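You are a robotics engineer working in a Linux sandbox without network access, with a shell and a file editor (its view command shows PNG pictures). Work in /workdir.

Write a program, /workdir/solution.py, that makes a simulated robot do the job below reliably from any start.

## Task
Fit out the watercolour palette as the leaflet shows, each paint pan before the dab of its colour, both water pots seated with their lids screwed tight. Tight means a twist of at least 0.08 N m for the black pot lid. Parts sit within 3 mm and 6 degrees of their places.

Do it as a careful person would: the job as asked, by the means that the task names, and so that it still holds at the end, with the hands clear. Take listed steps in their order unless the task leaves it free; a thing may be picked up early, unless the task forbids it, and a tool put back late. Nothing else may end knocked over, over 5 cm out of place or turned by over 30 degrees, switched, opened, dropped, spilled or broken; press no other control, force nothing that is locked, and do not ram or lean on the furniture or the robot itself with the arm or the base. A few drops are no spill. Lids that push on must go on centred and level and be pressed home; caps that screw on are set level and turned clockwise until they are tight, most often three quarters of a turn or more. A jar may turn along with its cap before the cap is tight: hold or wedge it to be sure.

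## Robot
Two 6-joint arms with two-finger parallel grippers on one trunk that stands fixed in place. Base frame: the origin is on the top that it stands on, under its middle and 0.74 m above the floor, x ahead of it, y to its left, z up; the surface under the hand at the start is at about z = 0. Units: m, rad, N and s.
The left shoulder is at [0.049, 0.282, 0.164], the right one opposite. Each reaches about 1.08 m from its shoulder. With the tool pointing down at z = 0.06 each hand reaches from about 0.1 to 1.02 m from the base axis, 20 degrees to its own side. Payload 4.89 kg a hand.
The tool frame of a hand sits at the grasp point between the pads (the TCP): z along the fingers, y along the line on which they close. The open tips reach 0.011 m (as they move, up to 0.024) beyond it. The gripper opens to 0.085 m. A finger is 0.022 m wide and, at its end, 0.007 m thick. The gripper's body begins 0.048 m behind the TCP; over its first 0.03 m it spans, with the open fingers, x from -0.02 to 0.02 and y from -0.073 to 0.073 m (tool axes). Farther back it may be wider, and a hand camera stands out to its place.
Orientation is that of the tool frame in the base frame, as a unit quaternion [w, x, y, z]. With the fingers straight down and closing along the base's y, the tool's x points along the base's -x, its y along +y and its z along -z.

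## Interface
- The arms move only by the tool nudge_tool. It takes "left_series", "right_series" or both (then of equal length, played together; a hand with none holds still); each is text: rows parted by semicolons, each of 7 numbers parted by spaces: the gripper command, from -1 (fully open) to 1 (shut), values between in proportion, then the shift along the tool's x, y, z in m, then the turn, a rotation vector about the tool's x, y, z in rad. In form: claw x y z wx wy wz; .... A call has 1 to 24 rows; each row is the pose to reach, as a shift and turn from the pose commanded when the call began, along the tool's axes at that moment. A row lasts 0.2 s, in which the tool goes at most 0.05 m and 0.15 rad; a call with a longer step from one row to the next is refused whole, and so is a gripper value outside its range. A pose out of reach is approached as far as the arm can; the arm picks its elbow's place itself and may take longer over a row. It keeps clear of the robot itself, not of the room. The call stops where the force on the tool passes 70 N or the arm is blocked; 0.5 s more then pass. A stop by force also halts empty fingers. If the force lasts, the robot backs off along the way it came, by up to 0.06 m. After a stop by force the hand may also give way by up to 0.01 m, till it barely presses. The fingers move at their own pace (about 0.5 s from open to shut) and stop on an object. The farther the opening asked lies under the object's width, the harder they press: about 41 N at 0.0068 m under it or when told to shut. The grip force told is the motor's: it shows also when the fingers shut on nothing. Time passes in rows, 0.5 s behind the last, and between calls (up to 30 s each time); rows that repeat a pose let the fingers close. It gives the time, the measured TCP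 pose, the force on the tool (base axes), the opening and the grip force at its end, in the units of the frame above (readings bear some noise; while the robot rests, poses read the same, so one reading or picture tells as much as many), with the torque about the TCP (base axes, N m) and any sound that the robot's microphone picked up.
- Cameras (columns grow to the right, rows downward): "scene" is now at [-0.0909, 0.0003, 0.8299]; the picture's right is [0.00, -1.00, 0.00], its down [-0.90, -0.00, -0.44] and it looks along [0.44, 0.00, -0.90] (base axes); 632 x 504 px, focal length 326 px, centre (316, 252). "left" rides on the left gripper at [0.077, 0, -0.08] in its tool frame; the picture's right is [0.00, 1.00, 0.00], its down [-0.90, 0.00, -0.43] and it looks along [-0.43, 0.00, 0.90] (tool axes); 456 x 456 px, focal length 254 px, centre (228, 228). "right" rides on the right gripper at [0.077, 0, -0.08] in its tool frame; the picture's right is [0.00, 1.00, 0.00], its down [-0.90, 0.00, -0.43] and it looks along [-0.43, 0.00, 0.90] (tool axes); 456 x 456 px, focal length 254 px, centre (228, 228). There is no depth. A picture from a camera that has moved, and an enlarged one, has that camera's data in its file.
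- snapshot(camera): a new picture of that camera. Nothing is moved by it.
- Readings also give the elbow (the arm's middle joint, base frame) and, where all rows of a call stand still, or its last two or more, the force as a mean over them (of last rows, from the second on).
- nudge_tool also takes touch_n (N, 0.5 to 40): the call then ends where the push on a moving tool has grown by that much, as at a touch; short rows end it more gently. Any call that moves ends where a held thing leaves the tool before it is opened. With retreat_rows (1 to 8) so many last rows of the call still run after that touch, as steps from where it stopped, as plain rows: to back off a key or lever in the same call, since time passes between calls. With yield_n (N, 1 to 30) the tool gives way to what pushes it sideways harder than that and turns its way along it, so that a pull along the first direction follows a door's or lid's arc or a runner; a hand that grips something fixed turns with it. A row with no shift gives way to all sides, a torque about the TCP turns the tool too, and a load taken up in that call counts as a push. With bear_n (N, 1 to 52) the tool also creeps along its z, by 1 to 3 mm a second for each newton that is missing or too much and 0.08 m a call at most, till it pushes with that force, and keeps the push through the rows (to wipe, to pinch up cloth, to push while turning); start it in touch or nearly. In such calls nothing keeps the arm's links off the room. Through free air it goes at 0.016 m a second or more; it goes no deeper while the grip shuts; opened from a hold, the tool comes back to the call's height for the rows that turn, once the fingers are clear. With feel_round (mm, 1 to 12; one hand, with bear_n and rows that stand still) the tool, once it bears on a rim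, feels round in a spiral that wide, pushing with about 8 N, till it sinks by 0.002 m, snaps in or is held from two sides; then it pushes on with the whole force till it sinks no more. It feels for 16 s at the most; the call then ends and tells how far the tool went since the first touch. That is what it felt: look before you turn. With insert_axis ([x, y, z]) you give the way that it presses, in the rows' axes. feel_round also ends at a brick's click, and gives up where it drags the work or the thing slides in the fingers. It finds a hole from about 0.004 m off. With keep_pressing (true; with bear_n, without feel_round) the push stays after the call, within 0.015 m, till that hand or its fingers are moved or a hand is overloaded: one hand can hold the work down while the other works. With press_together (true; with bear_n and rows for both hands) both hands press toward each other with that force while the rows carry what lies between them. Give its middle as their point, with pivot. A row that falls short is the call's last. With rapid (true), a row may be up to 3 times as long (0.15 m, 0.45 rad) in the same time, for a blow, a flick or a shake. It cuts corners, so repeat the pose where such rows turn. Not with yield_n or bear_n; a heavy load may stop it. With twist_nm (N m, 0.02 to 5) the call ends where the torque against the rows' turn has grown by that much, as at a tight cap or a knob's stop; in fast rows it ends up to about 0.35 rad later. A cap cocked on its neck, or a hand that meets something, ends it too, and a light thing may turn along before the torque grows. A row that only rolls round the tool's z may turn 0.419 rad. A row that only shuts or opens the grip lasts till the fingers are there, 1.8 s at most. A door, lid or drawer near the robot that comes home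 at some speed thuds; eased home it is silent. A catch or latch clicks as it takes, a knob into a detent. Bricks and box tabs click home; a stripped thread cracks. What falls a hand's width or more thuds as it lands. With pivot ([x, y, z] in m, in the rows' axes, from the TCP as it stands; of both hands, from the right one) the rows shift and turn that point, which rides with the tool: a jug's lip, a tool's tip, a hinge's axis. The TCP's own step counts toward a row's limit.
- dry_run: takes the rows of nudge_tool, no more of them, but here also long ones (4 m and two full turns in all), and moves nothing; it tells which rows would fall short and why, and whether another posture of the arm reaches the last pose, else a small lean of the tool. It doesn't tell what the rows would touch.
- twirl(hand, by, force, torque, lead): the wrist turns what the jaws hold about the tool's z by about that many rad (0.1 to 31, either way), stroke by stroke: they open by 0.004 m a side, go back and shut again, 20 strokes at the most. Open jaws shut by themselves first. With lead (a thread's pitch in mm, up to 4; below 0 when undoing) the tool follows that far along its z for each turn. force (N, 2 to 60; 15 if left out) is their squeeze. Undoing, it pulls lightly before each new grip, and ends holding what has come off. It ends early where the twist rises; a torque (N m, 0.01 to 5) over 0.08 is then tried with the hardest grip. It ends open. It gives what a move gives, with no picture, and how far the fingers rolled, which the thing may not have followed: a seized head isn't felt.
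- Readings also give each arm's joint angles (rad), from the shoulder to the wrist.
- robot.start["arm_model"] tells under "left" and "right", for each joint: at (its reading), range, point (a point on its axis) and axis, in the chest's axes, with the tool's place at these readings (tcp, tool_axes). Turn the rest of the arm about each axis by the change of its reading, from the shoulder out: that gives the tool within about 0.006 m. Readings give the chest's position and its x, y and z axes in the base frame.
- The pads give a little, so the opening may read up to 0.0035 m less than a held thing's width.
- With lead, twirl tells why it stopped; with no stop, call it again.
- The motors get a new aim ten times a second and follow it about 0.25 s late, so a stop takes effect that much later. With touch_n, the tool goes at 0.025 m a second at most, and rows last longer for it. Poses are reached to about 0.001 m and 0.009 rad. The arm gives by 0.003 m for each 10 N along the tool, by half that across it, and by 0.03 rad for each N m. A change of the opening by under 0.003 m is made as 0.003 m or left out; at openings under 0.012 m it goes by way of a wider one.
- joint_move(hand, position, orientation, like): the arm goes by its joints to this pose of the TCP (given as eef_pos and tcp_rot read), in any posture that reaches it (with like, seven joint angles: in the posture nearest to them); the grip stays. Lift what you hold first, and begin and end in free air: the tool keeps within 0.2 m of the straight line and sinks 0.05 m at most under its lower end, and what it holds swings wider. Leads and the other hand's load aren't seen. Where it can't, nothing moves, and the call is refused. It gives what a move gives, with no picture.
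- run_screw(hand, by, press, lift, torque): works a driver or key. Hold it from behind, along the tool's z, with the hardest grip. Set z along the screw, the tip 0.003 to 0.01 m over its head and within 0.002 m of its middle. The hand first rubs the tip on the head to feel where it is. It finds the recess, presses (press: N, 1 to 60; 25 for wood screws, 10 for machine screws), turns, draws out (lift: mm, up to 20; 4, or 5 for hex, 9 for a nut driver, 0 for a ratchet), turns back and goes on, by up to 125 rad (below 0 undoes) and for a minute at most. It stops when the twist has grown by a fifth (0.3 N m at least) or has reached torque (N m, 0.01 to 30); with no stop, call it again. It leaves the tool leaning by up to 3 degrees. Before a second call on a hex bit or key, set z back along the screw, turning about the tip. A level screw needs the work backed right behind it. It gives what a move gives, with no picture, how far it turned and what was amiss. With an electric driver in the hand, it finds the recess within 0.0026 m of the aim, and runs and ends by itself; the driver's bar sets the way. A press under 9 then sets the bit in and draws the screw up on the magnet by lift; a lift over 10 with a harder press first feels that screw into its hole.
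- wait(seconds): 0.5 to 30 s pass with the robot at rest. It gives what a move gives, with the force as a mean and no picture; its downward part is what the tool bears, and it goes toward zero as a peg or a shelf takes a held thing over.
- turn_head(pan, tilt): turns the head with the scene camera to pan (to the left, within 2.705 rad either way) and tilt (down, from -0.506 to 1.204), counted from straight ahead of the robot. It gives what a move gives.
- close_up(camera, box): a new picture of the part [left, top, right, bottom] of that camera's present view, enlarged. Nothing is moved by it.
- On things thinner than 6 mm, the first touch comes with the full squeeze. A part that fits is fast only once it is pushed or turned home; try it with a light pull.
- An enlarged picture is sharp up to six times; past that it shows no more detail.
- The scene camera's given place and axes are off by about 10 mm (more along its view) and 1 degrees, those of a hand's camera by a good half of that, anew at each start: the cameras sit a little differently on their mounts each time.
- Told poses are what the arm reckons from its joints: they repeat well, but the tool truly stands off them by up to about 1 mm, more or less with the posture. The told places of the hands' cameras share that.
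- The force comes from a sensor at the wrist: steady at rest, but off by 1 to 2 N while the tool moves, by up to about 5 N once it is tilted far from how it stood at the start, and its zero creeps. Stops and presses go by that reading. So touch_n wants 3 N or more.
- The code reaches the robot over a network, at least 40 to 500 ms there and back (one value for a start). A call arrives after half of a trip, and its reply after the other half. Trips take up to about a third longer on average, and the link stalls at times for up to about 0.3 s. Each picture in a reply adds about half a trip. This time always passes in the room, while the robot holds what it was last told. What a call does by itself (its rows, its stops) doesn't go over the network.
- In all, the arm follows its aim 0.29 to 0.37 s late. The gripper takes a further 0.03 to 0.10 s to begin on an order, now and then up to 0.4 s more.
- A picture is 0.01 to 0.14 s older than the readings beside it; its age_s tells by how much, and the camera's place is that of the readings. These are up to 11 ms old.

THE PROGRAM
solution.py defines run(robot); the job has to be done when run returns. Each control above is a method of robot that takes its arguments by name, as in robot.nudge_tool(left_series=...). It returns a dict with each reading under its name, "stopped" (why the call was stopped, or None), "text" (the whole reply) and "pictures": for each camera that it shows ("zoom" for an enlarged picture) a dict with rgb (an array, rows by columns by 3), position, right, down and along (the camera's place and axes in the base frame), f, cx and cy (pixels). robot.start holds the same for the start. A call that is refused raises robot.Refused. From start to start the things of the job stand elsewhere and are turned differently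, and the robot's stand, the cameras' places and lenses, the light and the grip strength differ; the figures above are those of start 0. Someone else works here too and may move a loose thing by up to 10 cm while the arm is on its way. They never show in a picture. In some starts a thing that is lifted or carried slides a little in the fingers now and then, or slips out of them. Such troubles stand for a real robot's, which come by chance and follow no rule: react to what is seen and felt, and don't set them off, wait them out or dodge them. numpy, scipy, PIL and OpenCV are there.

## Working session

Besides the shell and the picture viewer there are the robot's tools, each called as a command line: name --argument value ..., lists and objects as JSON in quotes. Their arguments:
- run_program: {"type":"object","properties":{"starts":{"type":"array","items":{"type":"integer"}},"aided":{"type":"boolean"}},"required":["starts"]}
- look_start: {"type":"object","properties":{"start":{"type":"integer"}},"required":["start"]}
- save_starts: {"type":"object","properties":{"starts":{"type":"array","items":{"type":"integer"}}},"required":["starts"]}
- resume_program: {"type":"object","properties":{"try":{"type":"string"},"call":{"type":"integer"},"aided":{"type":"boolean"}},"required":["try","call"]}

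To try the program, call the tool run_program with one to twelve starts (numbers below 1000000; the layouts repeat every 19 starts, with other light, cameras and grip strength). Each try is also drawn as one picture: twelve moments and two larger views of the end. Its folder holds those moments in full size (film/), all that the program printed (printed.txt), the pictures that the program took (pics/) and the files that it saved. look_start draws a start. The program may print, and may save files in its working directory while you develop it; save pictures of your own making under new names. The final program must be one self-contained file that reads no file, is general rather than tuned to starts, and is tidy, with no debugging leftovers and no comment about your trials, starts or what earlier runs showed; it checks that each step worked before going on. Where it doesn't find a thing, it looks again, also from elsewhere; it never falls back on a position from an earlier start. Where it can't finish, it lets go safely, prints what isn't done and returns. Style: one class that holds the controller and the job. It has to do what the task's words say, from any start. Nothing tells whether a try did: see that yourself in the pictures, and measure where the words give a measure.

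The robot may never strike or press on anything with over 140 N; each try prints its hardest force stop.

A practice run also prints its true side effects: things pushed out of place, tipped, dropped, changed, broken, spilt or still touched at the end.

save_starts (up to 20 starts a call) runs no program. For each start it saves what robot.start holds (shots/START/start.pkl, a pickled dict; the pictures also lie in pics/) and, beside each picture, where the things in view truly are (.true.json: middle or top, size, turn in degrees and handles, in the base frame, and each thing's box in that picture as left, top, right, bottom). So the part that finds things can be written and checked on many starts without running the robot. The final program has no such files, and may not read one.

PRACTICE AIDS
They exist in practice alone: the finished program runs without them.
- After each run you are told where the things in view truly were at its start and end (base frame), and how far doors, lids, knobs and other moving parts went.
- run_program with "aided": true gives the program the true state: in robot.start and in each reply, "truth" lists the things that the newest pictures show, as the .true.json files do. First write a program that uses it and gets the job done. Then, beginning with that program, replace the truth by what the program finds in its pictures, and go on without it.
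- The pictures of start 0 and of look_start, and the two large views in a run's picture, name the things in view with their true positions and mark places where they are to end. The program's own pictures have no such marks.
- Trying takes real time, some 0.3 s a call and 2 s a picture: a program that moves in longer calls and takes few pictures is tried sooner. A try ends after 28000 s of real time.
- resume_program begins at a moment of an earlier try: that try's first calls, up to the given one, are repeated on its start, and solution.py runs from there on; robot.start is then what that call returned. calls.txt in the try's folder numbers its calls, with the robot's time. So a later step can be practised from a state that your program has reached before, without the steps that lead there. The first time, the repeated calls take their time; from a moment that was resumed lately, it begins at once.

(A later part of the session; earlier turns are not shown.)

```bash
cd /workdir && wc -l src/*.py && cat dev/build.sh && cat src/00_head.py src/10_vision.py
```

```text
  266 src/00_head.py
  199 src/10_vision.py
  266 src/20_motion.py
  161 src/30_setup.py
  179 src/40_detect.py
  121 src/45_stock.py
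  180 src/50_plan.py
  275 src/60_handle.py
   99 src/70_job.py
 1746 total
#!/bin/bash
cd /workdir
if [ "$1" = final ]; then cat src/*.py > solution.py; else cat src/*.py dev/rec.py dev/x2.py $2 > solution.py; fi
python -c "import py_compile; py_compile.compile('solution.py', doraise=True)" && wc -l solution.py
"""Fits out the watercolour palette: paint pans, water pots, lids, brushes and dishes.

Every part is found by fitting an edge model of it to the pictures. Grasps and
paths are planned against a height map of what has been found.
"""
import itertools
from functools import partial
from types import SimpleNamespace

import cv2
import numpy as np
from scipy.optimize import least_squares, linear_sum_assignment
from scipy.spatial.transform import Rotation

X, Y, Z = np.eye(3)
NONE = np.zeros(3)
DOWN = np.diag([-1.0, 1.0, -1.0])
TURNED_OVER = np.diag([-1.0, 1.0, -1.0, 1.0])
SIDE = {"left": 1, "right": -1}
OTHER = {"left": "right", "right": "left"}

# The robot.
ARM_BASE = np.array([0.06, 0.42, 0.164])
UPPER_ARM, FOREARM, WRIST_OFFSET, WRIST_LINK, HAND_LENGTH = 0.425, 0.392, 0.134, 0.1, 0.242
ELBOW_LIMIT, ROLL_LIMIT = 2.80, 2.88
FULL_OPENING = 0.085
ROW_SHIFT, ROW_TURN, MAX_ROWS = 0.047, 0.143, 24
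ROBOT_FEET = [(0.06, 0.42, 0.08, 0.1), (0.06, -0.42, 0.08, 0.1), (-0.01, 0, 0.06, 0.9)]  # x, y, radius, top
MAST = [((0, 0, 0), (-0.09, 0, 0.8), 0.02), ((-0.01, 0, 0), (-0.01, 0, 0.035), 0.045)]  # two ends and a radius
SELF_MARGIN, WALL_MARGIN = 0.035, 0.012
PARKING = {"left": np.array([0.50, 0.40, 0.40]), "right": np.array([0.55, -0.30, 0.42])}
ROOMY_SPOTS = np.array([[0.38, 0.28, 0], [0.42, 0.02, 0]])  # toward which the left hand makes its detours

# The furnishings. The palette's frame lies in the middle of its top face. Walls rise at the table's far and right edges.
TABLE_SIZE, WALL_SIDES = (0.850, 1.238), (X, -Y)
TABLE_SPOTS = [np.array([x, y, 0]) for x in (0.22, 0.48) for y in (0.5, 0.2, -0.2, -0.5)]
PALETTE_SIZE, PALETTE_TOP = (0.296, 0.220), 0.020
MAT_SIZE, MAT_TOP = (0.300, 0.260), 0.009
LEAFLET_WIDTH, LEAFLET_SLOPE, LEAFLET_LEAN = 0.420, 0.297, 0.55
PAN_PITCH = 0.033
PAN_PLACES = [(-0.128 + PAN_PITCH * column, 0.072 - 0.060 * row) for row in range(2) for column in range(6)]
DAB_OFFSET = 0.026
STRIP_SIZE, STRIP_PLACES = (0.198, 0.014), [(-0.0455, y + DAB_OFFSET, 0) for _, y in PAN_PLACES[::6]]
POT_PLACES = [(0.112, 0.074), (0.112, 0.004)]
DISH_PLACES = [(0.044, -0.072), (0.110, -0.072)]
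BRUSH_PLACES = {"red": (-0.068, -0.052), "blue": (-0.068, -0.088)}
REST_OFFSET, REST_FLOOR, REST_TOP = 0.026, 0.008, 0.016

# The parts: their boxes, and how deep they sit in their places.
SIZE = {
    "pan": np.array([0.021, 0.032, 0.015]),
    "pot": np.array([0.036, 0.036, 0.038]),
    "lid": np.array([0.037, 0.037, 0.015]),
    "dish": np.array([0.050, 0.050, 0.018]),
    "brush": np.array([0.145, 0.012, 0.012]),
}
STOCK = {"pan": 12, "pot": 2, "lid": 2, "dish": 2, "brush": 2}
SEAT_DEPTH = {"pan": 0.005, "pot": 0.009, "dish": 0.004, "brush": -REST_FLOOR}
SEAT_SHIFT, SEAT_SLIDE, SEAT_TURN, SEAT_TILT = 0.0023, 0.0017, np.radians(4.5), np.radians(2.8)
POCKETED = ("pan", "pot", "dish")
POT_BODY, FERRULE = 0.026, 0.044
TALLEST_PART = 0.047
PALEST_PAINT = 0.85  # every paint is darker than this share of white in one of its colours

# The lids' thread. The twist is what a lid is tightened to, with a margin over the 0.08 N m asked.
THREAD_PITCH, THREAD_TRAVEL, TIGHT_TWIST = 0.003, 0.0048, 0.13
STROKE, STROKE_ROW, LAST_STEP, LAST_STEPS = 2.4, 0.12, 0.04, 15

# Handling. A grip's depth is how far the finger tips reach past the part's middle.
GRIP_DEPTHS = {"pan": (0.005, 0.0025, 0.0007, -0.001, -0.0025, -0.004), "pot": (0.008, 0.005, 0.002, -0.001, -0.004),
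               "lid": (0.0035, 0.0015, -0.001, -0.0035), "dish": (0.003, 0.001, -0.001, -0.004), "brush": (0.009, 0.0065, 0.004, 0.002)}
RIM_HEIGHT = {"pan": 0.0022, "pot": 0.003, "lid": 0.0025, "dish": 0.0008}  # a part that bears this high has missed its pocket
SEATING_PUSH = 8
GRIP_PLAY, SQUEEZE, HOVER = 0.009, 0.012, 0.045
MOST_TRIES, MOST_SETBACKS, ROUNDS = 24, 6, 3

# The leeway of a fit for a thing that stands level: shifts in m, then turns in rad.
LEVEL = (1, 1, 1e-5, 1e-5, 1e-5, 1)

# The height map.
MAP_CORNER, MAP_CELL, MAP_SHAPE = np.array([-0.2, -0.9]), 0.002, (600, 1000)


def unit(vector):
    return vector / np.maximum(np.linalg.norm(vector, axis=-1, keepdims=True), 1e-12)


def turn(vector):
    return Rotation.from_rotvec(vector).as_matrix()


def turn_vector(matrix):
    return Rotation.from_matrix(matrix).as_rotvec()


def wrap(angle):
    return (angle + np.pi) % (2 * np.pi) - np.pi


def angle_between(first, second):
    return np.arccos(np.clip(np.dot(first, second), -1, 1))


def swing(start, end):
    """The shortest rotation vector that takes one unit vector to another."""
    return unit(np.cross(start, end)) * angle_between(start, end)


def frame(position, rotation=np.eye(3)):
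    pose = np.eye(4)
    pose[:3, :3], pose[:3, 3] = rotation, position
    return pose


def inverse(pose):
    return frame(-pose[:3, :3].T @ pose[:3, 3], pose[:3, :3].T)


def shifted(pose, shift):
    return frame(pose[:3, 3] + shift, pose[:3, :3])


def carry(pose, points):
    return np.asarray(points) @ pose[:3, :3].T + pose[:3, 3]


def gap(pose, other):
    """The distance and the angle between two poses."""
    return np.linalg.norm((pose - other)[:3, 3]), np.linalg.norm(turn_vector(pose[:3, :3].T @ other[:3, :3]))


def rod_distances(points, starts, spans):
    """For each of many cases, the distances from some points to some straight lines between two ends."""
    lengths = (spans ** 2).sum(2)[:, None] + 1e-9
    along = points @ spans.transpose(0, 2, 1) - (starts * spans).sum(2)[:, None]
    direct = (points ** 2).sum(2)[..., None] - 2 * points @ starts.transpose(0, 2, 1) + (starts ** 2).sum(2)[:, None]
    share = np.clip(along / lengths, 0, 1)
    return np.sqrt(np.maximum(direct - share * (2 * along - share * lengths), 0))


def grid(*axes):
    return np.stack(np.meshgrid(*axes, indexing="ij"), -1).reshape(-1, len(axes))


def span(half, step):
    """Evenly spaced values from -half to half."""
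    return np.linspace(-half, half, 2 * int(round(half / step)) + 1)


def sample(image, pixels):
    """Bilinear samples of an image at a two-dimensional array of pixels; zero outside it."""
    return cv2.remap(image, np.ascontiguousarray(pixels, np.float32), None, cv2.INTER_LINEAR)


# An edge model is an array with one row for each point on an edge: its place, the
# edge's direction, the normals of the two faces that meet there, the direction of its
# brighter side where that is known, and a radius. With a radius, the point lies on the
# axis of something round and stands for its outline.

def edge_line(start, end, step, face=NONE, other_face=NONE, bright=NONE):
    start, end = np.array(start, float), np.array(end, float)
    count = max(2, round(np.linalg.norm(end - start) / step))
    points = start + np.outer((np.arange(count) + 0.5) / count, end - start)
    return np.c_[points, np.tile(np.r_[unit(end - start), face, other_face, bright, 0], (count, 1))]


def edge_rectangle(middle, size, step, face=Z, wall=0, bright=0):
    """A level rectangle. Wall and bright count outward; a wall of 0 is a flat mark."""
    edges = []
    for out, along in ((X, Y), (-X, Y), (Y, X), (-Y, X)):
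        centre, half = np.array(middle) + out * np.r_[size, 0] / 2, along * np.r_[size, 0] / 2
        edges.append(edge_line(centre - half, centre + half, step, face, wall * out if wall else face, bright * out))
    return np.vstack(edges)


def edge_oval(middle, radii, count, face=Z, wall=0, bright=0):
    angles = (np.arange(count) + 0.5) * 2 * np.pi / count
    radii = np.r_[np.broadcast_to(radii, 2), 0]
    out = np.c_[np.cos(angles), np.sin(angles), np.zeros(count)]
    faces = np.tile(face, (count, 1))
    return np.c_[middle + out * radii, unit(np.cross(Z, out) * radii), faces,
                 wall * out if wall else faces, bright * out, np.zeros(count)]


def edge_box(size, bottom, top, step):
    edges = [edge_rectangle(top * Z, size, step, Z, 1, -1), edge_rectangle(bottom * Z, size, step, -Z, 1)]
    for x, y in grid([-1, 1], [-1, 1]):
        corner = np.array([x * size[0], y * size[1], 0]) / 2
        edges.append(edge_line(corner + bottom * Z, corner + top * Z, step, x * X, y * Y))
    return np.vstack(edges)


def edge_round(heights, radii, step):
    """The two outlines of a shape that is round about z."""
    edges = np.vstack([edge_line(heights[0] * Z, heights[-1] * Z, step), edge_line(heights[-1] * Z, heights[0] * Z, step)])
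    edges[:, 15] = np.interp(edges[:, 2], heights, radii)
    return edges


def posed(model, pose):
    edges = model.copy()
    edges[:, :15] = (model[:, :15].reshape(-1, 3) @ pose[:3, :3].T).reshape(-1, 15)
    edges[:, :3] += pose[:3, 3]
    return edges


def edge_models():
    palette = [edge_rectangle(NONE, PALETTE_SIZE, 0.006, Z, 1)]
    palette += [edge_rectangle(place, STRIP_SIZE, 0.005, bright=-1) for place in STRIP_PLACES]
    dabs = [edge_oval((x, y + DAB_OFFSET, 0), (0.01233, 0.0053), 14, bright=1) for x, y in PAN_PLACES]
    pockets = [edge_rectangle((x, y, 0), (0.0237, 0.0347), 0.006, bright=1) for x, y in PAN_PLACES]
    pockets += [edge_rectangle((x, y, 0), (0.039, 0.039), 0.004, bright=1) for x, y in POT_PLACES]
    pockets += [edge_oval((x, y, 0), 0.0264, 40, bright=1) for x, y in DISH_PLACES]
    sheet = edge_rectangle(LEAFLET_SLOPE / 2 * X, (LEAFLET_SLOPE, LEAFLET_WIDTH), 0.008)

    pan = [edge_box(SIZE["pan"][:2], -0.0075, 0.0075, 0.0025),
           edge_rectangle(0.0075 * Z, SIZE["pan"][:2] - 0.002, 0.002, bright=1)]
    pot = [edge_box(SIZE["pot"][:2], -0.019, POT_BODY - 0.019, 0.004), edge_round((0.011, 0.019), (0.015, 0.015), 0.003),
           edge_oval(0.019 * Z, 0.015, 36, bright=-1), edge_oval(0.019 * Z, 0.0124, 36, bright=1)]
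    dish = [edge_oval(0.0083 * Z, 0.0249, 60, Z, 1, -1), edge_oval(0.009 * Z, 0.0223, 60, bright=1),
            edge_oval(-0.007 * Z, 0.025, 50, -Z, 1), edge_round((-0.007, 0.008), (0.025, 0.025), 0.003)]
    lid = [edge_oval(0.0079 * Z, 0.0178, 60, Z, 1), edge_oval(-0.0069 * Z, 0.0186, 44, -Z, 1),
           edge_oval(-0.0073 * Z, 0.0154, 30, -Z), edge_round((-0.0075, 0.0065), (0.0189, 0.0189), 0.003)]
    brush = [edge_round((-0.0725, -0.0425, 0.034), (0.0025, 0.006, 0.006), 0.002),
             edge_oval(0.034 * Z, 0.006, 40, NONE, 1), edge_oval(0.0545 * Z, 0.0031, 20, NONE, 1),
             edge_oval(-0.0725 * Z, 0.0025, 16, NONE, 1)]
    return {
        "board": np.vstack(palette),
        "palette": np.vstack(palette + dabs),
        "pockets": np.vstack(palette + dabs + pockets),
        "mat": edge_rectangle(NONE, MAT_SIZE, 0.008, Z, 1, -1),
        "table": edge_rectangle(NONE, TABLE_SIZE, 0.02),
        "leaflet": posed(sheet, frame(0.005 * Z, turn((LEAFLET_LEAN - np.pi / 2) * Y))),
        "pan": np.vstack(pan),
        "pot": np.vstack(pot),
        "dish": np.vstack(dish),
        "lid": np.vstack(lid),
        "brush": posed(np.vstack(brush), frame(NONE, turn(np.pi / 2 * Y))),
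    }


class PaletteJob:
    """The controller of both arms and the job that it does with them."""

    def __init__(self, robot):
        self.robot = robot
        self.reading = dict(robot.start)
        self.models = edge_models()
        self.aim = {hand: self.measured(hand) for hand in SIDE}
        self.opening = {hand: FULL_OPENING for hand in SIDE}
        self.mount = {hand: inverse(self.told_camera(robot.start["pictures"][hand])) @ self.aim[hand] for hand in SIDE}
        self.correction = {camera: np.eye(4) for camera in ("left", "right", "scene")}
        self.palette = self.leaflet = None
        self.mats = {}
        self.walls = []
        self.cradles = []
        self.parts = []
        self.slots = []
        self.stock = dict(STOCK)
        self.load = None
        self.failures = []
        self.phantoms = []
        self.surveyed = []
        self.parked = {hand: True for hand in SIDE}
        self.grips = {kind: self.possible_grips(kind) for kind in SIZE}

    # ----------------------------------------------------------------- pictures

    @staticmethod
    def told_camera(picture):
        axes = np.array([picture["right"], picture["down"], picture["along"]]).T
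        return frame(picture["position"], Rotation.from_matrix(axes).as_matrix())

    @staticmethod
    def project(view, points):
        local = (points - view.pose[:3, 3]) @ view.pose[:3, :3]
        return local[..., :2] / np.maximum(local[..., 2:], 1e-3) * view.focal + view.centre

    @staticmethod
    def joined(images, axis):
        """Joins images, evening out their exposures."""
        gains = [1.0]
        for before, after in zip(images, images[1:]):
            gains.append(gains[-1] * np.median((before.take(-1, axis) + 1) / (after.take(0, axis) + 1)))
        return np.concatenate([image * np.float32(gain / np.mean(gains)) for image, gain in zip(images, gains)], axis)

    def make_view(self, camera, pictures):
        """One view from rows of pictures that adjoin each other."""
        first = pictures[0][0]
        rows = [self.joined([picture["rgb"].astype(np.float32) for picture in row], 1) for row in pictures]
        rgb = self.joined(rows, 0)
        told = self.told_camera(first)
        view = SimpleNamespace(
            camera=camera, told=told, pose=told @ self.correction[camera], focal=first["f"],
            centre=np.array([first["cx"], first["cy"]]) - 0.5, fields={},
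            image=cv2.GaussianBlur(rgb, (0, 0), 0.7), clear=np.ones(rgb.shape[:2], np.float32))
        if camera != "scene":
            view.tool = told @ self.mount[camera]
            view.opening = self.reading[f"{camera}_gripper_width"]
        return view

    def photo(self, camera, points=None, tiles=1):
        """A picture of the whole view, or an enlarged one (tiles by tiles) of the given points."""
        if points is None:
            reply = self.robot.snapshot(camera=camera)
            return self.make_view(camera, [[reply["pictures"][camera]]])
        whole = self.robot.start["pictures"][camera]
        told = self.told_camera(whole) if camera == "scene" else self.aim[camera] @ inverse(self.mount[camera])
        if camera == "scene":
            told = self.head_camera
        lens = SimpleNamespace(pose=told @ self.correction[camera], focal=whole["f"], centre=(whole["cx"], whole["cy"]))
        full = np.array(whole["rgb"].shape[1::-1])
        pixels = np.clip(self.project(lens, points), 0, full)
        share = np.clip((np.ptp(pixels, axis=0) / full).max() / tiles, 1 / 6, 1 / tiles)
        size = (full * share).astype(int)
        corner = np.clip((pixels.min(0) + pixels.max(0) - size * tiles) / 2, 0, full - size * tiles).astype(int)
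        boxes = [[np.r_[corner + size * (i, j), corner + size * (i + 1, j + 1)].tolist() for i in range(tiles)] for j in range(tiles)]
        return self.make_view(camera, [[self.robot.close_up(camera=camera, box=box)["pictures"]["zoom"] for box in row] for row in boxes])

    def hide(self, view, points):
        """Marks the outline of a solid that stands in the way as not to be looked at."""
        hull = cv2.convexHull(np.clip(self.project(view, points), -2e4, 2e4).astype(np.int32))
        cv2.fillConvexPoly(view.clear, hull, 0)

    def hide_fingers(self, view):
        half, tip = view.opening / 2, self.tip_length(view.opening)
        for side in (-1, 1):
            pad = grid([-0.012, 0.012], [half - 0.001, half + 0.009], [tip + 0.001, tip - 0.035])
            links = np.vstack([grid([-0.015, 0.015], [half - 0.001, half + 0.016], [tip - 0.03]),
                               grid([-0.02, 0.02], [half - 0.003, half + 0.036], [tip - 0.05]),
                               grid([-0.02, 0.02], [0.008, 0.075], [-0.06])])
            for solid in (pad, links):
                self.hide(view, carry(view.tool, solid * (1, side, 1)))
        self.hide(view, carry(view.tool, grid([-0.022, 0.022], [-0.07, 0.07], [-0.053, -0.07])))
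        return view

    # -------------------------------------------------------------- edge models

    def edges_in_sight(self, view, edges):
        """The edges that face the camera, with their pixels and their directions in the picture."""
        rays = unit(view.pose[:3, 3] - edges[:, :3])
        facing = np.maximum((rays * edges[:, 6:9]).sum(1), (rays * edges[:, 9:12]).sum(1))
        endwise = np.abs((rays * edges[:, 3:6]).sum(1))
        keep = ((facing > 0.12) | (edges[:, 15] > 0)) & (endwise < 0.97)
        edges = edges[keep]
        edges[:, :3] += unit(np.cross(edges[:, 3:6], rays[keep])) * edges[:, 15:]
        pixels = self.project(view, edges[:, :3])
        return edges, pixels, unit(self.project(view, edges[:, :3] + 1e-3 * edges[:, 3:6]) - pixels)

    def match(self, view, model, pose, reach):
        """Looks across each model edge for the picture's edge within reach.

        Returns the model's points, the normals of the planes through the camera and
        the edges found, and how distinct these edges are, from 0 to 1.
        """
        edges, pixels, along = self.edges_in_sight(view, posed(model, pose))
        if len(edges):
            seen = sample(view.clear, pixels[None])[0] > 0.99
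            edges, pixels, along = edges[seen], pixels[seen], along[seen]
        if not len(edges):
            return np.zeros((0, 3)), np.zeros((0, 3)), np.zeros(0)
        across = np.c_[-along[:, 1], along[:, 0]]
        scale = view.focal / np.linalg.norm(edges[:, :3] - view.pose[:3, 3], axis=1)
        radius = np.maximum(reach * scale, 1.0)
        offsets = span(np.ceil(radius.max()) + 2, 0.5)
        ruler = pixels[:, None] + across[:, None] * offsets[:, None]
        sideways = (along * np.clip(0.0004 * scale, 0.8, 3)[:, None])[:, None]
        profile = sum(sample(view.image, ruler + k * sideways) for k in (-1, 0, 1)) / 3
        usable = sample(view.clear, ruler) > 0.99
        change = profile[:, 4:] - profile[:, :-4]
        steepness = np.linalg.norm(change, axis=2)
        contrast = steepness / (profile[:, 2:-2].mean(2) + 25) * (usable[:, 4:] & usable[:, :-4])

        brighter = np.sign(((self.project(view, edges[:, :3] + 1e-3 * edges[:, 12:15]) - pixels) * across).sum(1).round(6))
        brighter[edges[:, 8] < 0.5] = 0
        contrast[brighter[:, None] * change.sum(2) < 0] = 0

        offsets, contrast = offsets[3:-3], contrast[:, 1:-1]
        peak = (steepness[:, 1:-1] >= steepness[:, :-2]) & (steepness[:, 1:-1] > steepness[:, 2:])
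        nearness = np.exp(-(offsets / radius[:, None]) ** 2) * (np.abs(offsets) <= radius[:, None] + 0.25)
        distinct = peak * contrast ** 2 / (contrast ** 2 + 0.07 ** 2)
        rows, best = np.arange(len(edges)), (distinct * contrast ** 0.25 * nearness).argmax(1)
        before, at, after = (steepness[rows, best + k] for k in range(3))
        found = offsets[best] + np.clip(0.25 * (before - after) / np.minimum(before - 2 * at + after, -1e-6), -0.25, 0.25)
        rays = np.c_[(pixels + across * found[:, None] - view.centre) / view.focal, np.ones(len(edges))]
        planes = unit(np.cross(rays, np.c_[along, np.zeros(len(edges))])) @ view.pose[:3, :3].T
        return edges[:, :3], planes, distinct[rows, best] * (nearness[rows, best] > 0)

    def fit(self, model, pose, views, reaches, leeway, axes=np.eye(3)):
        """Draws a model onto the edges in the views.

        Leeway tells how far it may be expected to shift along and turn about the axes.
        """
        start, stiffness = pose, (0.0005 / np.array(leeway, float)) ** 2
        for reach in reaches:
            matches = [self.match(view, model, pose, reach) for view in views]
            points, planes, weights = (np.concatenate(part) for part in zip(*matches))
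            levels = np.concatenate([found[1] @ view.pose[:3, 3] for view, found in zip(views, matches)])
            local = carry(inverse(pose), points)
            for _ in range(3):
                arms = local @ pose[:3, :3].T
                misses = ((arms + pose[:3, 3]) * planes).sum(1) - levels
                slopes = np.c_[planes @ axes, np.cross(arms, planes) @ axes]
                weighted = slopes.T * weights / (1 + (misses / (0.35 * reach)) ** 2)
                strayed = np.r_[(pose[:3, 3] - start[:3, 3]) @ axes, turn_vector(pose[:3, :3] @ start[:3, :3].T) @ axes]
                step = -np.linalg.solve(weighted @ slopes + np.diag(stiffness), weighted @ misses + stiffness * strayed)
                pose = frame(pose[:3, 3] + axes @ step[:3], turn(axes @ step[3:]) @ pose[:3, :3])
        return pose

    def support(self, model, pose, views, reach=0.0006):
        """For each model point in sight, how well the pictures bear it out, from 0 to 1."""
        return np.concatenate([self.match(view, model, pose, reach)[2] for view in views])

    def agreement(self, model, pose, views, reach=0.0006):
        support = self.support(model, pose, views, reach)
        return support.sum() / max(len(support), 25)

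    @staticmethod
    def edge_field(view, blur):
        """The edges of a picture as vectors at twice their angle, spread by some pixels."""
        blur = round(2 * blur + 0.5) / 2
        if blur not in view.fields:
            level = view.image.mean(2, keepdims=True) + 25
            dx, dy = (cv2.Sobel(view.image, -1, k, 1 - k, scale=0.25) / level for k in (1, 0))
            xx, yy, xy = (dx * dx).sum(2), (dy * dy).sum(2), (dx * dy).sum(2)
            field = np.dstack([xx - yy, 2 * xy]) * (view.clear / (xx + yy + 0.12 ** 2))[..., None]
            view.fields[blur] = cv2.GaussianBlur(field, (0, 0), blur)
        return view.fields[blur]

    def search(self, model, poses, shifts, views, blur):
        """Tries a model at each of the poses with each of the shifts.

        Returns the poses with their best shifts, the best of them first.
        """
        found = []
        for pose in poses:
            edges, total, count = posed(model, pose), np.zeros(len(shifts)), 1
            for view in views:
                seen, _, along = self.edges_in_sight(view, edges)
                if len(seen):
                    field = self.edge_field(view, blur * view.focal / np.linalg.norm(pose[:3, 3] - view.pose[:3, 3]))
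                    axes = view.pose[:3, :3].astype(np.float32)
                    local = (shifts.astype(np.float32) @ axes)[:, None] + (seen[:, :3] - view.pose[:3, 3]).astype(np.float32) @ axes
                    pixels = local[..., :2] * (view.focal / local[..., 2:]) + view.centre.astype(np.float32)
                    wanted = np.c_[along[:, 1] ** 2 - along[:, 0] ** 2, -2 * along[:, 0] * along[:, 1]]
                    total += sample(field, pixels).reshape(len(shifts), -1) @ wanted.ravel().astype(np.float32)
                    count += len(seen)
            found.append((total.max() / np.sqrt(count), shifted(pose, shifts[total.argmax()])))
        return [pose for _, pose in sorted(found, key=lambda entry: -entry[0])]

    def find_flat(self, name, middle, extent, yaws, views):
        """Where a thing may stand level on the table within an extent around the middle: poses with their scores, the best first."""
        model, guesses = self.models[name], [frame(middle, turn(yaw * Z)) for yaw in yaws]
        shifts = grid(span(0.024, 0.008), span(0.024, 0.008), [0])
        rough = [self.search(model[::3], guesses, block + shifts, views, 0.005)[0]
                 for block in grid(span(extent[0], 0.05), span(extent[1], 0.05), [0])]
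        poses = [self.fit(model, pose, views, (0.012, 0.008, 0.005, 0.003), LEVEL) for pose in rough]
        return sorted(((pose, self.agreement(model, pose, views, 0.002)) for pose in poses), key=lambda entry: -entry[1])

    def without(self, views, parts):
        """Copies of the views in which the parts are hidden."""
        views = [SimpleNamespace(**{**vars(view), "clear": view.clear.copy(), "fields": {}}) for view in views]
        for view, part in itertools.product(views, parts):
            self.hide(view, carry(part.pose, self.outline(part.kind) * (1 + 0.003 / SIZE[part.kind])))
        return views
```

```bash
cd /workdir && cat src/20_motion.py src/30_setup.py
```

```text
    # ------------------------------------------------------------------- motion

    def measured(self, hand):
        w, x, y, z = self.reading[f"{hand}_tcp_rot"]
        return frame(self.reading[f"{hand}_eef_pos"], Rotation.from_quat([x, y, z, w]).as_matrix())

    @staticmethod
    def tip_length(opening):
        """How far the finger tips reach beyond the grasp point."""
        return np.sqrt(0.0575 ** 2 - (opening / 2 - 0.0055) ** 2) - 0.033

    def series(self, hand, poses, opening):
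        """The poses as the text of a call, with turns that count on past half a circle."""
        claw, rows, turned = np.clip(1 - 2 * opening / FULL_OPENING, -1, 1), [], NONE
        for step in (inverse(self.aim[hand]) @ pose for pose in poses):
            short = turn_vector(step[:3, :3])
            turned = min(short, short - 2 * np.pi * unit(short), key=lambda vector: np.linalg.norm(vector - turned))
            rows.append(np.r_[claw, step[:3, 3], turned])
        return {f"{hand}_series": ";".join(" ".join(f"{value:.5f}" for value in row) for row in rows)}

    def play(self, hand, poses, opening=None, **options):
        """Runs the hand through the poses, one a row. Returns why it was stopped, or None."""
        if opening is not None:
            self.opening[hand] = opening
        poses = list(poses)
        while poses:
            rows = MAX_ROWS
            while max(np.linalg.norm(turn_vector(self.aim[hand][:3, :3].T @ pose[:3, :3])) for pose in poses[:rows]) > 3.0:
                rows -= 1
            now, poses = poses[:rows], poses[rows:]
            reply = self.robot.nudge_tool(**self.series(hand, now, self.opening[hand]), **options)
            self.reading.update(reply)
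            short = np.linalg.norm(self.measured(hand)[:3, 3] - now[-1][:3, 3]) > 0.01
            if reply["stopped"] or short:
                self.aim[hand] = self.measured(hand)
                return reply["stopped"] or "fell short"
            self.aim[hand] = now[-1]
        return None

    def settle(self, hand):
        """Waits until the hand stands still, and counts further moves from where it then is."""
        for _ in range(6):
            before = self.measured(hand)
            self.reading.update(self.robot.wait(seconds=0.5))
            if np.abs(self.measured(hand) - before)[:3].max(0) @ (0.1, 0.1, 0.1, 1) < 0.0008:
                break
        self.aim[hand] = self.measured(hand)

    @staticmethod
    def posture(hand, poses):
        """How the arm stands at a pose, or at each of many, and whether it gets there. Its joints count from its base."""
        side, across, axis = SIDE[hand], poses[..., :3, 0], poses[..., :3, 2]
        wrist = poses[..., :3, 3] - HAND_LENGTH * axis - ARM_BASE * (1, side, 1)
        distance = np.hypot(wrist[..., 0], wrist[..., 1])
        heading = np.arctan2(wrist[..., 1], wrist[..., 0]) + side * np.arcsin(WRIST_OFFSET / np.maximum(distance, WRIST_OFFSET))
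        ahead = np.stack([np.cos(heading), np.sin(heading), 0 * heading], -1)
        link = unit(np.cross(axis, np.cross(Z, ahead)))
        joint = wrist - WRIST_LINK * link
        out, up = (joint * ahead).sum(-1), joint[..., 2]
        bend = np.arccos(np.clip((out ** 2 + up ** 2 - UPPER_ARM ** 2 - FOREARM ** 2) / (2 * UPPER_ARM * FOREARM), -1, 1))
        lean = (np.arctan2(out, up) - np.arctan2(FOREARM * np.sin(bend), UPPER_ARM + FOREARM * np.cos(bend)))[..., None]
        roll = np.arctan2((np.cross(link, across) * axis).sum(-1), -(link * across).sum(-1))
        fine = (distance > WRIST_OFFSET + 0.03) & (0.32 < bend) & (bend < ELBOW_LIMIT) & (np.abs(roll) < ROLL_LIMIT)
        return SimpleNamespace(heading=heading, roll=roll, fine=fine, inward=side * np.cross(ahead, Z), joint=joint, wrist=wrist,
                               elbow=UPPER_ARM * (np.sin(lean) * ahead + np.cos(lean) * Z))

    def limbs(self, hand, poses, opening):
        """The rods that make up an arm from its foot to its finger tips, each as two ends and a radius."""
        arm, base = self.posture(hand, poses), ARM_BASE * (1, SIDE[hand], 1)
        inward, elbow, joint = arm.inward, arm.elbow, arm.joint
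        links = [(-0.164 * Z, -0.125 * Z, 0.0755), (-0.1 * Z, 0.02 * Z, 0.06), (0.038 * inward, 0.158 * inward, 0.06),
                 (0.138 * inward, 0.138 * inward + 0.94 * elbow, 0.05), (elbow + 0.027 * inward, elbow + 0.147 * inward, 0.055),
                 (elbow + 0.007 * inward, joint - 0.127 * inward, 0.038), (joint - 0.147 * inward, joint - 0.007 * inward, 0.04),
                 (joint, arm.wrist, 0.04)]
        crossbars = [(0.072, 0, -0.106, 0.01), (0, 0.037 + 0.27 * opening, -0.062, 0.006),
                     (0, opening / 2 + 0.008, 0, -0.002), (0, opening / 2 + 0.002, 0.026, -0.015)]
        gripper = [(-0.26 * Z, -0.088 * Z, 0.042)] + [((x, -y, z), (x, y, z), radius) for x, y, z, radius in crossbars]
        return ([(base + start, base + end, radius) for start, end, radius in links]
                + [(poses[..., :3, :] @ np.r_[start, 1], poses[..., :3, :] @ np.r_[end, 1], radius) for start, end, radius in gripper])

    def elbow_room(self, hand, poses, opening):
        """For each pose, the arm's spare room toward itself, the mast, the other arm where it is parked, and the walls."""
        own = self.limbs(hand, poses, opening)
        rods = own + MAST + self.limbs(OTHER[hand], frame(PARKING[OTHER[hand]], DOWN), FULL_OPENING)
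        starts, ends = (np.stack(np.broadcast_arrays(*(rod[k] for rod in rods)), 1).astype(np.float32) for k in (0, 1))
        radii, spans = np.float32([rod[2] for rod in rods]), ends - starts
        room = np.full(len(poses), np.inf)
        for index in range(3, len(own)):
            apart = np.r_[:min(index - 2, 6), len(own):len(rods)]
            points = starts[:, [index]] + np.float32(span(0.5, 0.25) + 0.5)[:, None] * spans[:, [index]]
            gaps = rod_distances(points, starts[:, apart], spans[:, apart]) - radii[apart] - SELF_MARGIN
            walls = [(wall.level - points @ wall.outward).min(1) for wall in self.walls]
            room = np.minimum(room, np.min([gaps.min((1, 2))] + walls, axis=0) - radii[index])
        return room

    def bearing(self, hand, pose):
        """The tool's lean and its yaw, the latter counted the way that the wrist can turn."""
        lean = swing(-Z, pose[:3, 2])
        upright = turn(-lean) @ pose[:3, :3] @ DOWN
        yaw = np.arctan2(upright[1, 0], upright[0, 0])
        posture = self.posture(hand, pose)
        near = posture.heading + posture.roll
        return np.r_[lean, near + wrap(yaw - near)]

    def glide(self, hand, start, end, step=ROW_SHIFT):
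        """The rows of an eased move that keeps the wrist away from the arm's own base."""
        bearings = self.bearing(hand, start), self.bearing(hand, end)
        base = ARM_BASE * (1, SIDE[hand], 1)

        def wrist_offset(pose):
            return (pose[:3, 3] - HAND_LENGTH * pose[:3, 2] - base) * (1, 1, 0)

        nearest = min(np.linalg.norm(wrist_offset(start)), np.linalg.norm(wrist_offset(end)), 0.3)

        def at(share):
            bearing = bearings[0] + share * (bearings[1] - bearings[0])
            pose = frame(start[:3, 3] + share * (end[:3, 3] - start[:3, 3]), turn(bearing[:3]) @ turn(bearing[3] * Z) @ DOWN)
            offset = wrist_offset(pose)
            return shifted(pose, unit(offset) * max(0, nearest - np.linalg.norm(offset)))

        rows = max(np.linalg.norm(end[:3, 3] - start[:3, 3]) / step, np.linalg.norm(bearings[1] - bearings[0]) / ROW_TURN)
        for count in itertools.count(int(rows) + 1):
            paces = np.ones(count + 1)
            paces[[0, -1]] = 0.5
            poses = [start] + [at(share) for share in np.cumsum(paces) / paces.sum()]
            moves = [inverse(before) @ after for before, after in zip(poses, poses[1:])]
            if all(np.linalg.norm(move[:3, 3]) < 0.049 and np.trace(move[:3, :3]) > 1 + 2 * np.cos(0.147) for move in moves):
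                return poses[1:]

    def in_reach(self, hand, poses, opening):
        """Asks the robot whether the arm can follow the poses without meeting the robot itself."""
        picks = np.unique(np.linspace(0, len(poses) - 1, min(len(poses), MAX_ROWS)).round().astype(int))
        try:
            reply = self.robot.dry_run(**self.series(hand, [poses[k] for k in picks], opening))
        except self.robot.Refused:
            return False
        return "fall short" not in reply["text"]

    # ------------------------------------------------------------------ the room

    @staticmethod
    def outline(kind):
        """Points whose hull is a part's solid."""
        half = SIZE[kind] / 2
        if kind in ("lid", "dish"):
            return np.vstack([edge_oval(z * Z, half[0], 16)[:, :3] for z in (-half[2], half[2])])
        return grid([-1, 1], [-1, 1], [-1, 1]) * half

    @staticmethod
    def filling(kind):
        """Points spread through a part's box."""
        return grid(*(span(half, min(half, 0.012)) for half in SIZE[kind] / 2))

    @staticmethod
    def cells(points):
        return np.clip(((points[..., :2] - MAP_CORNER.astype(np.float32)) / MAP_CELL).astype(np.int32), 0, np.array(MAP_SHAPE) - 1)

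    def height_map(self, parts):
        """The heights of the furnishings and of the given parts."""
        heights = np.zeros(MAP_SHAPE, np.float32)

        def block(points):
            cells = self.cells(points)
            low, high = cells.min(0), cells.max(0) + 1
            patch = np.zeros(high - low, np.float32)
            cv2.fillConvexPoly(patch, cv2.convexHull((cells - low)[:, ::-1].astype(np.int32)), float(points[:, 2].max()))
            area = heights[low[0]:high[0], low[1]:high[1]]
            np.maximum(area, patch, out=area)

        def slab(pose, x, y, length, width, top):
            block(carry(pose, grid([x - length / 2, x + length / 2], [y - width / 2, y + width / 2], [top])))

        for x, y, radius, top in ROBOT_FEET:
            block(edge_oval((x, y, top), radius, 16)[:, :3])
        for mat in self.mats.values():
            slab(mat, 0, 0, *MAT_SIZE, 0)
        slab(self.palette, 0, 0, *PALETTE_SIZE, 0)
        rests = self.cradles + [self.palette @ frame((x, y, 0)) for x, y in BRUSH_PLACES.values()]
        for rest, way in itertools.product(rests, (-1, 1)):
            slab(rest, way * REST_OFFSET, 0, 0.008, 0.020, REST_TOP)
        depth, top = LEAFLET_SLOPE * np.sin(LEAFLET_LEAN), LEAFLET_SLOPE * np.cos(LEAFLET_LEAN)
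        for share in np.linspace(0, 1, 21):
            slab(self.leaflet, depth, 0, 2 * depth * (1 - share) + 0.02, LEAFLET_WIDTH + 0.02, share * top + 0.015)
        for wall in self.walls:
            slab(frame(wall.level * wall.outward, turn(swing(X, wall.outward))), 0.1, 0, 0.2, 1.8, 2.0)
        for part in parts:
            block(carry(part.pose, self.outline(part.kind)))
        return heights

    def others(self, *parts):
        return [other for other in self.parts if all(other is not part for part in parts)]

    def hand_points(self, opening):
        """Points on the fingers, and points on the rest of the hand, in the tool's frame."""
        half, tip = opening / 2, self.tip_length(opening)
        fingers = [grid(span(0.011, 0.0055), half + np.array([0, 0.004, 0.0075]), tip - np.array([0, 0.007, 0.015, 0.024]))]
        body = [grid(span(0.014, 0.014), half + np.array([0, 0.007, 0.014]), [tip - 0.032]),
                grid(span(0.015, 0.015), half + np.array([0, 0.014, 0.028]), [tip - 0.044]),
                grid(span(0.02, 0.02), [0, 0.02, 0.04, 0.056, 0.073], [-0.048, -0.078]),
                grid([0.04, 0.06, 0.08, 0.098], [0, 0.024], [-0.068, -0.09, -0.115])]
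        body += [edge_oval(z * Z, radius, 12)[:, :3] for z, radius in ((-0.08, 0.04), (-0.13, 0.042), (-0.18, 0.045), (-0.24, 0.06), (-0.29, 0.05))]
        return [np.vstack([points, points * (1, -1, 1)]) for points in (np.vstack(fingers), np.vstack(body))]

    def headroom(self, heights, poses, points):
        """For each pose, how far the points that ride on the tool stay above the height map at the least."""
        poses = np.asarray(poses, np.float32).reshape(-1, 4, 4)
        world = points.astype(np.float32) @ poses[:, :3, :3].transpose(0, 2, 1) + poses[:, None, :3, 3]
        cells = self.cells(world)
        return (world[..., 2] - heights[cells[..., 0], cells[..., 1]]).min(1)

    @staticmethod
    def widened(heights, margin):
        size = 2 * int(round(margin / MAP_CELL)) + 1
        return cv2.dilate(heights, cv2.getStructuringElement(cv2.MORPH_ELLIPSE, (size, size)))

    @staticmethod
    def stopovers(hand, start, goal):
        """Lists of poses to pass through between two poses, the lowest first: straight over, or round by a roomy spot."""
        low = min(start[2, 3], goal[2, 3])
        for lift in (0, 0.01, 0.02, 0.03, 0.045, 0.07, 0.11, 0.17, 0.3):
            raised = [shifted(pose, max(0, low + lift - pose[2, 3]) * Z) for pose in (start, goal)]
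            yield raised
            for detour, spot in itertools.product((0.06, 0.14, 0.3), ROOMY_SPOTS * (1, SIDE[hand], 1)):
                pulls = [(spot - pose[:3, 3]) * (1, 1, 0) for pose in raised]
                aside = [shifted(pose, unit(pull) * min(np.linalg.norm(pull), detour)) for pose, pull in zip(raised, pulls)]
                yield [raised[0], *aside, raised[1]]
                if lift:
                    yield aside

    def routes(self, hand, start, goal, opening, heights, points):
        """Ways up, across and down to the goal that clear the height map, the walls and the robot."""
        heights = self.widened(heights, 0.008)
        if np.linalg.norm((goal - start)[:2, 3]) > 0.03:
            heights = np.maximum(heights, TALLEST_PART)
        ends = min(self.headroom(heights, [start, goal], points).min(), 0.005) - 0.002
        tightest = min(self.elbow_room(hand, np.array([start, goal]), opening).min(), 0.004) - 0.002
        for stops in self.stopovers(hand, start, goal):
            legs, clearances = list(zip([start] + stops, stops + [goal])), [ends] + [0.005] * (len(stops) - 1) + [ends]
            if all(self.headroom(heights, self.glide(hand, *leg, step=0.012), points).min() > least for leg, least in zip(legs, clearances)):
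                poses = np.array([pose for leg in legs if not np.allclose(*leg) for pose in self.glide(hand, *leg)] + [goal])
                if self.posture(hand, poses).fine.all() and self.elbow_room(hand, poses, opening).min() > tightest:
                    yield poses

    def go(self, hand, goal, opening=None):
        """Takes the hand, with what it holds, to a pose through free air. Returns whether it got there."""
        opening = self.opening[hand] if opening is None else opening
        if not self.posture(hand, goal).fine or self.elbow_room(hand, goal[None], opening)[0] < 0:
            return False
        if not self.parked[OTHER[hand]] and not self.park(OTHER[hand]):
            return False
        return self.travel(hand, goal, opening)

    def travel(self, hand, goal, opening):
        points = self.hand_points(opening) + self.hand_points(self.reading[f"{hand}_gripper_width"])
        if self.load is not None:
            points.append(carry(inverse(self.load.grip), self.filling(self.load.part.kind)))
        heights = self.height_map(self.others(self.load and self.load.part))
        for poses in itertools.islice(self.routes(hand, self.aim[hand], goal, opening, heights, np.vstack(points)), 9):
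            if self.in_reach(hand, poses, opening):
                self.parked[hand] = False
                return self.play(hand, poses, opening) is None
        return False

    def park(self, hand):
        self.parked[hand] = self.travel(hand, frame(PARKING[hand], DOWN), self.opening[hand])
        return self.parked[hand]

    # ---------------------------------------------------------- finding the scene

    def clear_the_view(self):
        """Raises both hands over everything on the table and sets them aside."""
        for hand in SIDE:
            start, aside = self.aim[hand], frame(PARKING[hand], DOWN)
            raised = shifted(start, max(0, aside[2, 3] - start[2, 3]) * Z)
            self.parked[hand] = self.play(hand, self.glide(hand, start, raised) + self.glide(hand, raised, aside)) is None

    def overview(self):
        """The scene camera's whole view, and an enlarged one of the work."""
        whole = self.photo("scene")
        self.head_camera = whole.told
        return whole, self.photo("scene", grid([0.1, 0.6], [-0.5, 0.56], [0]))

    def find_palette(self, view):
        """The palette's pose as a view of the scene camera has it, and how well it fits.

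        Its outline and its two strips each look the same when turned half round, so these turns are tried too.
        """
        model, found = self.models["palette"], []
        turns = [np.eye(4)] + [frame(2 * middle, turn(np.pi * Z)) for middle in (NONE, np.mean(STRIP_PLACES, axis=0))]
        boards = self.find_flat("board", np.array([0.32, 0.03, PALETTE_TOP]), (0.2, 0.26), np.radians(range(0, 360, 4)), [view])
        for guess in (board @ half_turn for board, _ in boards[:4] for half_turn in turns):
            ray = unit(guess[:3, 3] - view.pose[:3, 3])
            shifts = grid(span(0.068, 0.004), span(0.068, 0.004), span(0.036, 0.018)) @ np.array([X, Y, ray])
            for pose in self.search(model[::2], [guess @ frame(NONE, turn(yaw * Z)) for yaw in span(0.06, 0.03)], shifts, [view], 0.002)[:3]:
                pose = self.fit(model, pose, [view], (0.005, 0.004, 0.003, 0.002, 0.0015), [1, 1, 0.02, 0.02, 0.02, 1])
                found.append((pose, self.agreement(self.models["pockets"], pose, [view], 0.001)))
            if max(score for _, score in found) > 0.82:
                break
        return max(found, key=lambda entry: entry[1])

    @staticmethod
    def levelled(pose, height):
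        return frame((*pose[:2, 3], height), turn(np.arctan2(pose[1, 0], pose[0, 0]) * Z))

    def look_from(self, hand, eye, target):
        """The tool pose that has the camera at the eye and the target clear of the fingers."""
        rotation = turn(swing(DOWN @ unit(np.array([-0.17, 0, 1])), unit(target - eye))) @ DOWN
        return frame(eye - rotation @ inverse(self.mount[hand])[:3, 3], rotation)

    def sight_palette(self, view):
        """The palette's pose as one view of a hand's camera has it, and how well it fits."""
        model = self.models["palette"]
        guesses = [self.palette @ frame(NONE, turn(yaw * Z)) for yaw in span(0.08, 0.02)]
        best = self.search(model, guesses, grid(span(0.054, 0.003), span(0.054, 0.003), span(0.008, 0.008)), [view], 0.002)[0]
        poses = [self.fit(model, best @ frame(columns * PAN_PITCH * X), [view], (0.005, 0.004, 0.003, 0.002, 0.0015, 0.001),
                          [1, 1, 1, 0.03, 0.03, 1]) for columns in (-1, 0, 1)]
        scores = [self.agreement(model, pose, [view], 0.001) for pose in poses]
        return poses[np.argmax(scores)], max(scores)

    def calibrate(self, hand):
        """Finds how a hand's camera sits on its mount, from views of the palette. Returns these views."""
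        middle, views, sightings = self.palette[:3, 3], [], []
        for yaw, offset, height in ((-1.0, (0.0, 0.06), 0.24), (-0.3, (-0.03, -0.07), 0.16), (0.4, (0.03, 0.07), 0.17),
                                    (1.1, (0.0, -0.06), 0.24), (0.7, (0.0, 0.0), 0.28), (-0.6, (0.0, 0.0), 0.28)):
            rotation = turn(-SIDE[hand] * (yaw + 0.4) * Z) @ DOWN
            if len(views) < 4 and self.go(hand, frame(middle + rotation @ (-0.02 - offset[0], offset[1], -height), rotation), FULL_OPENING):
                self.settle(hand)
                view = self.hide_fingers(self.photo(hand))
                pose, score = self.sight_palette(view)
                if score > 0.8:
                    views.append(view)
                    sightings.append(inverse(view.pose) @ pose)
        if len(views) < 3:
            return []
        correction, palette = self.solve_mount(views, sightings)
        if max(gap(view.told @ correction @ seen, palette)[0] for view, seen in zip(views, sightings)) > 0.004:
            return []
        self.correction[hand], self.palette = correction, palette
        for view, seen in zip(views, sightings):
            view.pose = self.palette @ inverse(seen)
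            self.hide_fingers(view)
        return views

    def solve_mount(self, views, sightings):
        """The camera's correction and the palette's pose that make all sightings of it agree."""
        corners = grid([-0.12, 0.12], [-0.09, 0.09], [0])

        def unpack(values):
            return frame(values[:3], turn(values[3:6])), self.palette @ frame((*values[6:8], 0), turn(values[8] * Z))

        def misses(values):
            correction, palette = unpack(values)
            errors = [carry(view.told @ correction @ seen, corners) - carry(palette, corners) for view, seen in zip(views, sightings)]
            return np.r_[np.ravel(errors) / 0.0005, values[:3] / 0.008, values[3:6] / 0.012]

        return unpack(least_squares(misses, np.zeros(9), x_scale=1e-3, loss="soft_l1", f_scale=2).x)

    def find_furnishings(self, pan, tilt):
        """Finds the palette with its dabs, the leaflet's stand, the two mats and the walls. Returns whether it did."""
        self.clear_the_view()
        self.reading.update(self.robot.turn_head(pan=pan, tilt=tilt))
        whole, view = self.overview()
        seen, score = self.find_palette(view)
        if score < 0.62:
            return False
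        self.palette = self.levelled(seen, PALETTE_TOP)
        self.leaflet, _ = self.find_flat("leaflet", np.array([0.56, 0.04, 0]), (0.15, 0.25), span(0.5, 0.035), [whole])[0]
        self.make_slots(self.calibrate("left"))
        if any(slot.kind == "pan" and not slot.tints for slot in self.slots) or not self.calibrate("right"):
            return False
        self.correction["scene"] = inverse(view.told) @ self.palette @ inverse(seen) @ view.pose
        for picture in (whole, view):
            picture.pose = picture.told @ self.correction["scene"]
        self.leaflet = self.fit(self.models["leaflet"], self.leaflet, [whole], (0.025, 0.015, 0.008, 0.004), LEVEL)
        for hand, side in SIDE.items():
            middle = np.array([0.33, self.palette[1, 3] + side * 0.33, MAT_TOP])
            self.mats[hand], _ = self.find_flat("mat", middle, (0.1, 0.1), span(0.5, 0.035), [view])[0]
        table, score = self.find_flat("table", np.array([0.33, 0.03, 0]), (0.1, 0.15), span(0.1, 0.02), [whole])[0]
        self.walls = [SimpleNamespace(outward=table[:3, :3] @ side, level=table[:3, 3] @ table[:3, :3] @ side + half - WALL_MARGIN)
                      for side, half in zip(WALL_SIDES, np.divide(TABLE_SIZE, 2))]
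        return score > 0.25

    def make_slots(self, views):
        """Lists the places on the palette in the leaflet's order, each pan's with the colour of its dab."""
        def add(name, kind, x, y, bottom, tints=None, colour=None, base=None):
            self.slots.append(SimpleNamespace(name=name, kind=kind, place=frame((x, y, bottom + SIZE[kind][2] / 2)),
                                              tints=tints, colour=colour, base=base, loose=kind == "lid", part=None, tries=0))

        self.slots = []
        dab, strip = grid(span(0.006, 0.002), span(0.002, 0.001), [0]), grid([-0.0135, 0.0135], [-0.004, -0.003, 0.003, 0.004], [0])
        for number, (x, y) in enumerate(PAN_PLACES):
            tints = self.tints(views, self.palette @ frame((x, y + DAB_OFFSET, 0)), dab, strip)
            add(f"paint pan {number + 1}", "pan", x, y, -SEAT_DEPTH["pan"], tints=tints)
        for number, (x, y) in enumerate(POT_PLACES):
            add(f"water pot {number + 1}", "pot", x, y, -SEAT_DEPTH["pot"])
        for pot in self.slots[-2:]:
            add(f"lid of {pot.name}", "lid", *pot.place[:2, 3], POT_BODY - SEAT_DEPTH["pot"], base=pot)
        for colour, (x, y) in BRUSH_PLACES.items():
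            add(f"{colour} brush", "brush", x, y, -SEAT_DEPTH["brush"], colour=colour)
        for number, (x, y) in enumerate(DISH_PLACES):
            add(f"mixing dish {number + 1}", "dish", x, y, -SEAT_DEPTH["dish"])

    def move_palette(self, pose):
        """Notes a new pose of the palette, and with it of the parts that sit in it."""
        for slot in self.slots:
            if slot.part:
                slot.part.pose = pose @ inverse(self.palette) @ slot.part.pose
        self.palette = pose

    def follow_palette(self, hand, views):
        """Notes where the views show the palette. Where they miss it, looks for it afresh and returns False."""
        model = self.models["pockets"]
        if len(self.support(model, self.palette, views)) < 30 * len(views):
            return True
        guesses = [self.palette @ frame(NONE, turn(yaw * Z)) for yaw in span(0.06, 0.02)]
        guesses = [self.palette, self.search(model, guesses, grid(span(0.014, 0.002), span(0.014, 0.002), [0]), views, 0.0012)[0]]
        leeway = [0.005, 0.005, 0.0005, 0.002, 0.002, 0.01]
        poses = [self.fit(model, guess, views, (0.003, 0.002, 0.0015, 0.001, 0.0007), leeway) for guess in guesses]
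        scores = np.array([self.agreement(model, pose, views, 0.0007) for pose in poses])
        if scores.max() > 0.55:
            self.move_palette(self.levelled(poses[np.argmax(scores - (0, 0.08))], PALETTE_TOP))
            return True
        self.park(hand)
        pose, score = self.find_palette(self.without(self.overview()[1:], self.others(self.load and self.load.part))[0])
        if score > 0.4:
            self.move_palette(self.levelled(pose, PALETTE_TOP))
        return False
```

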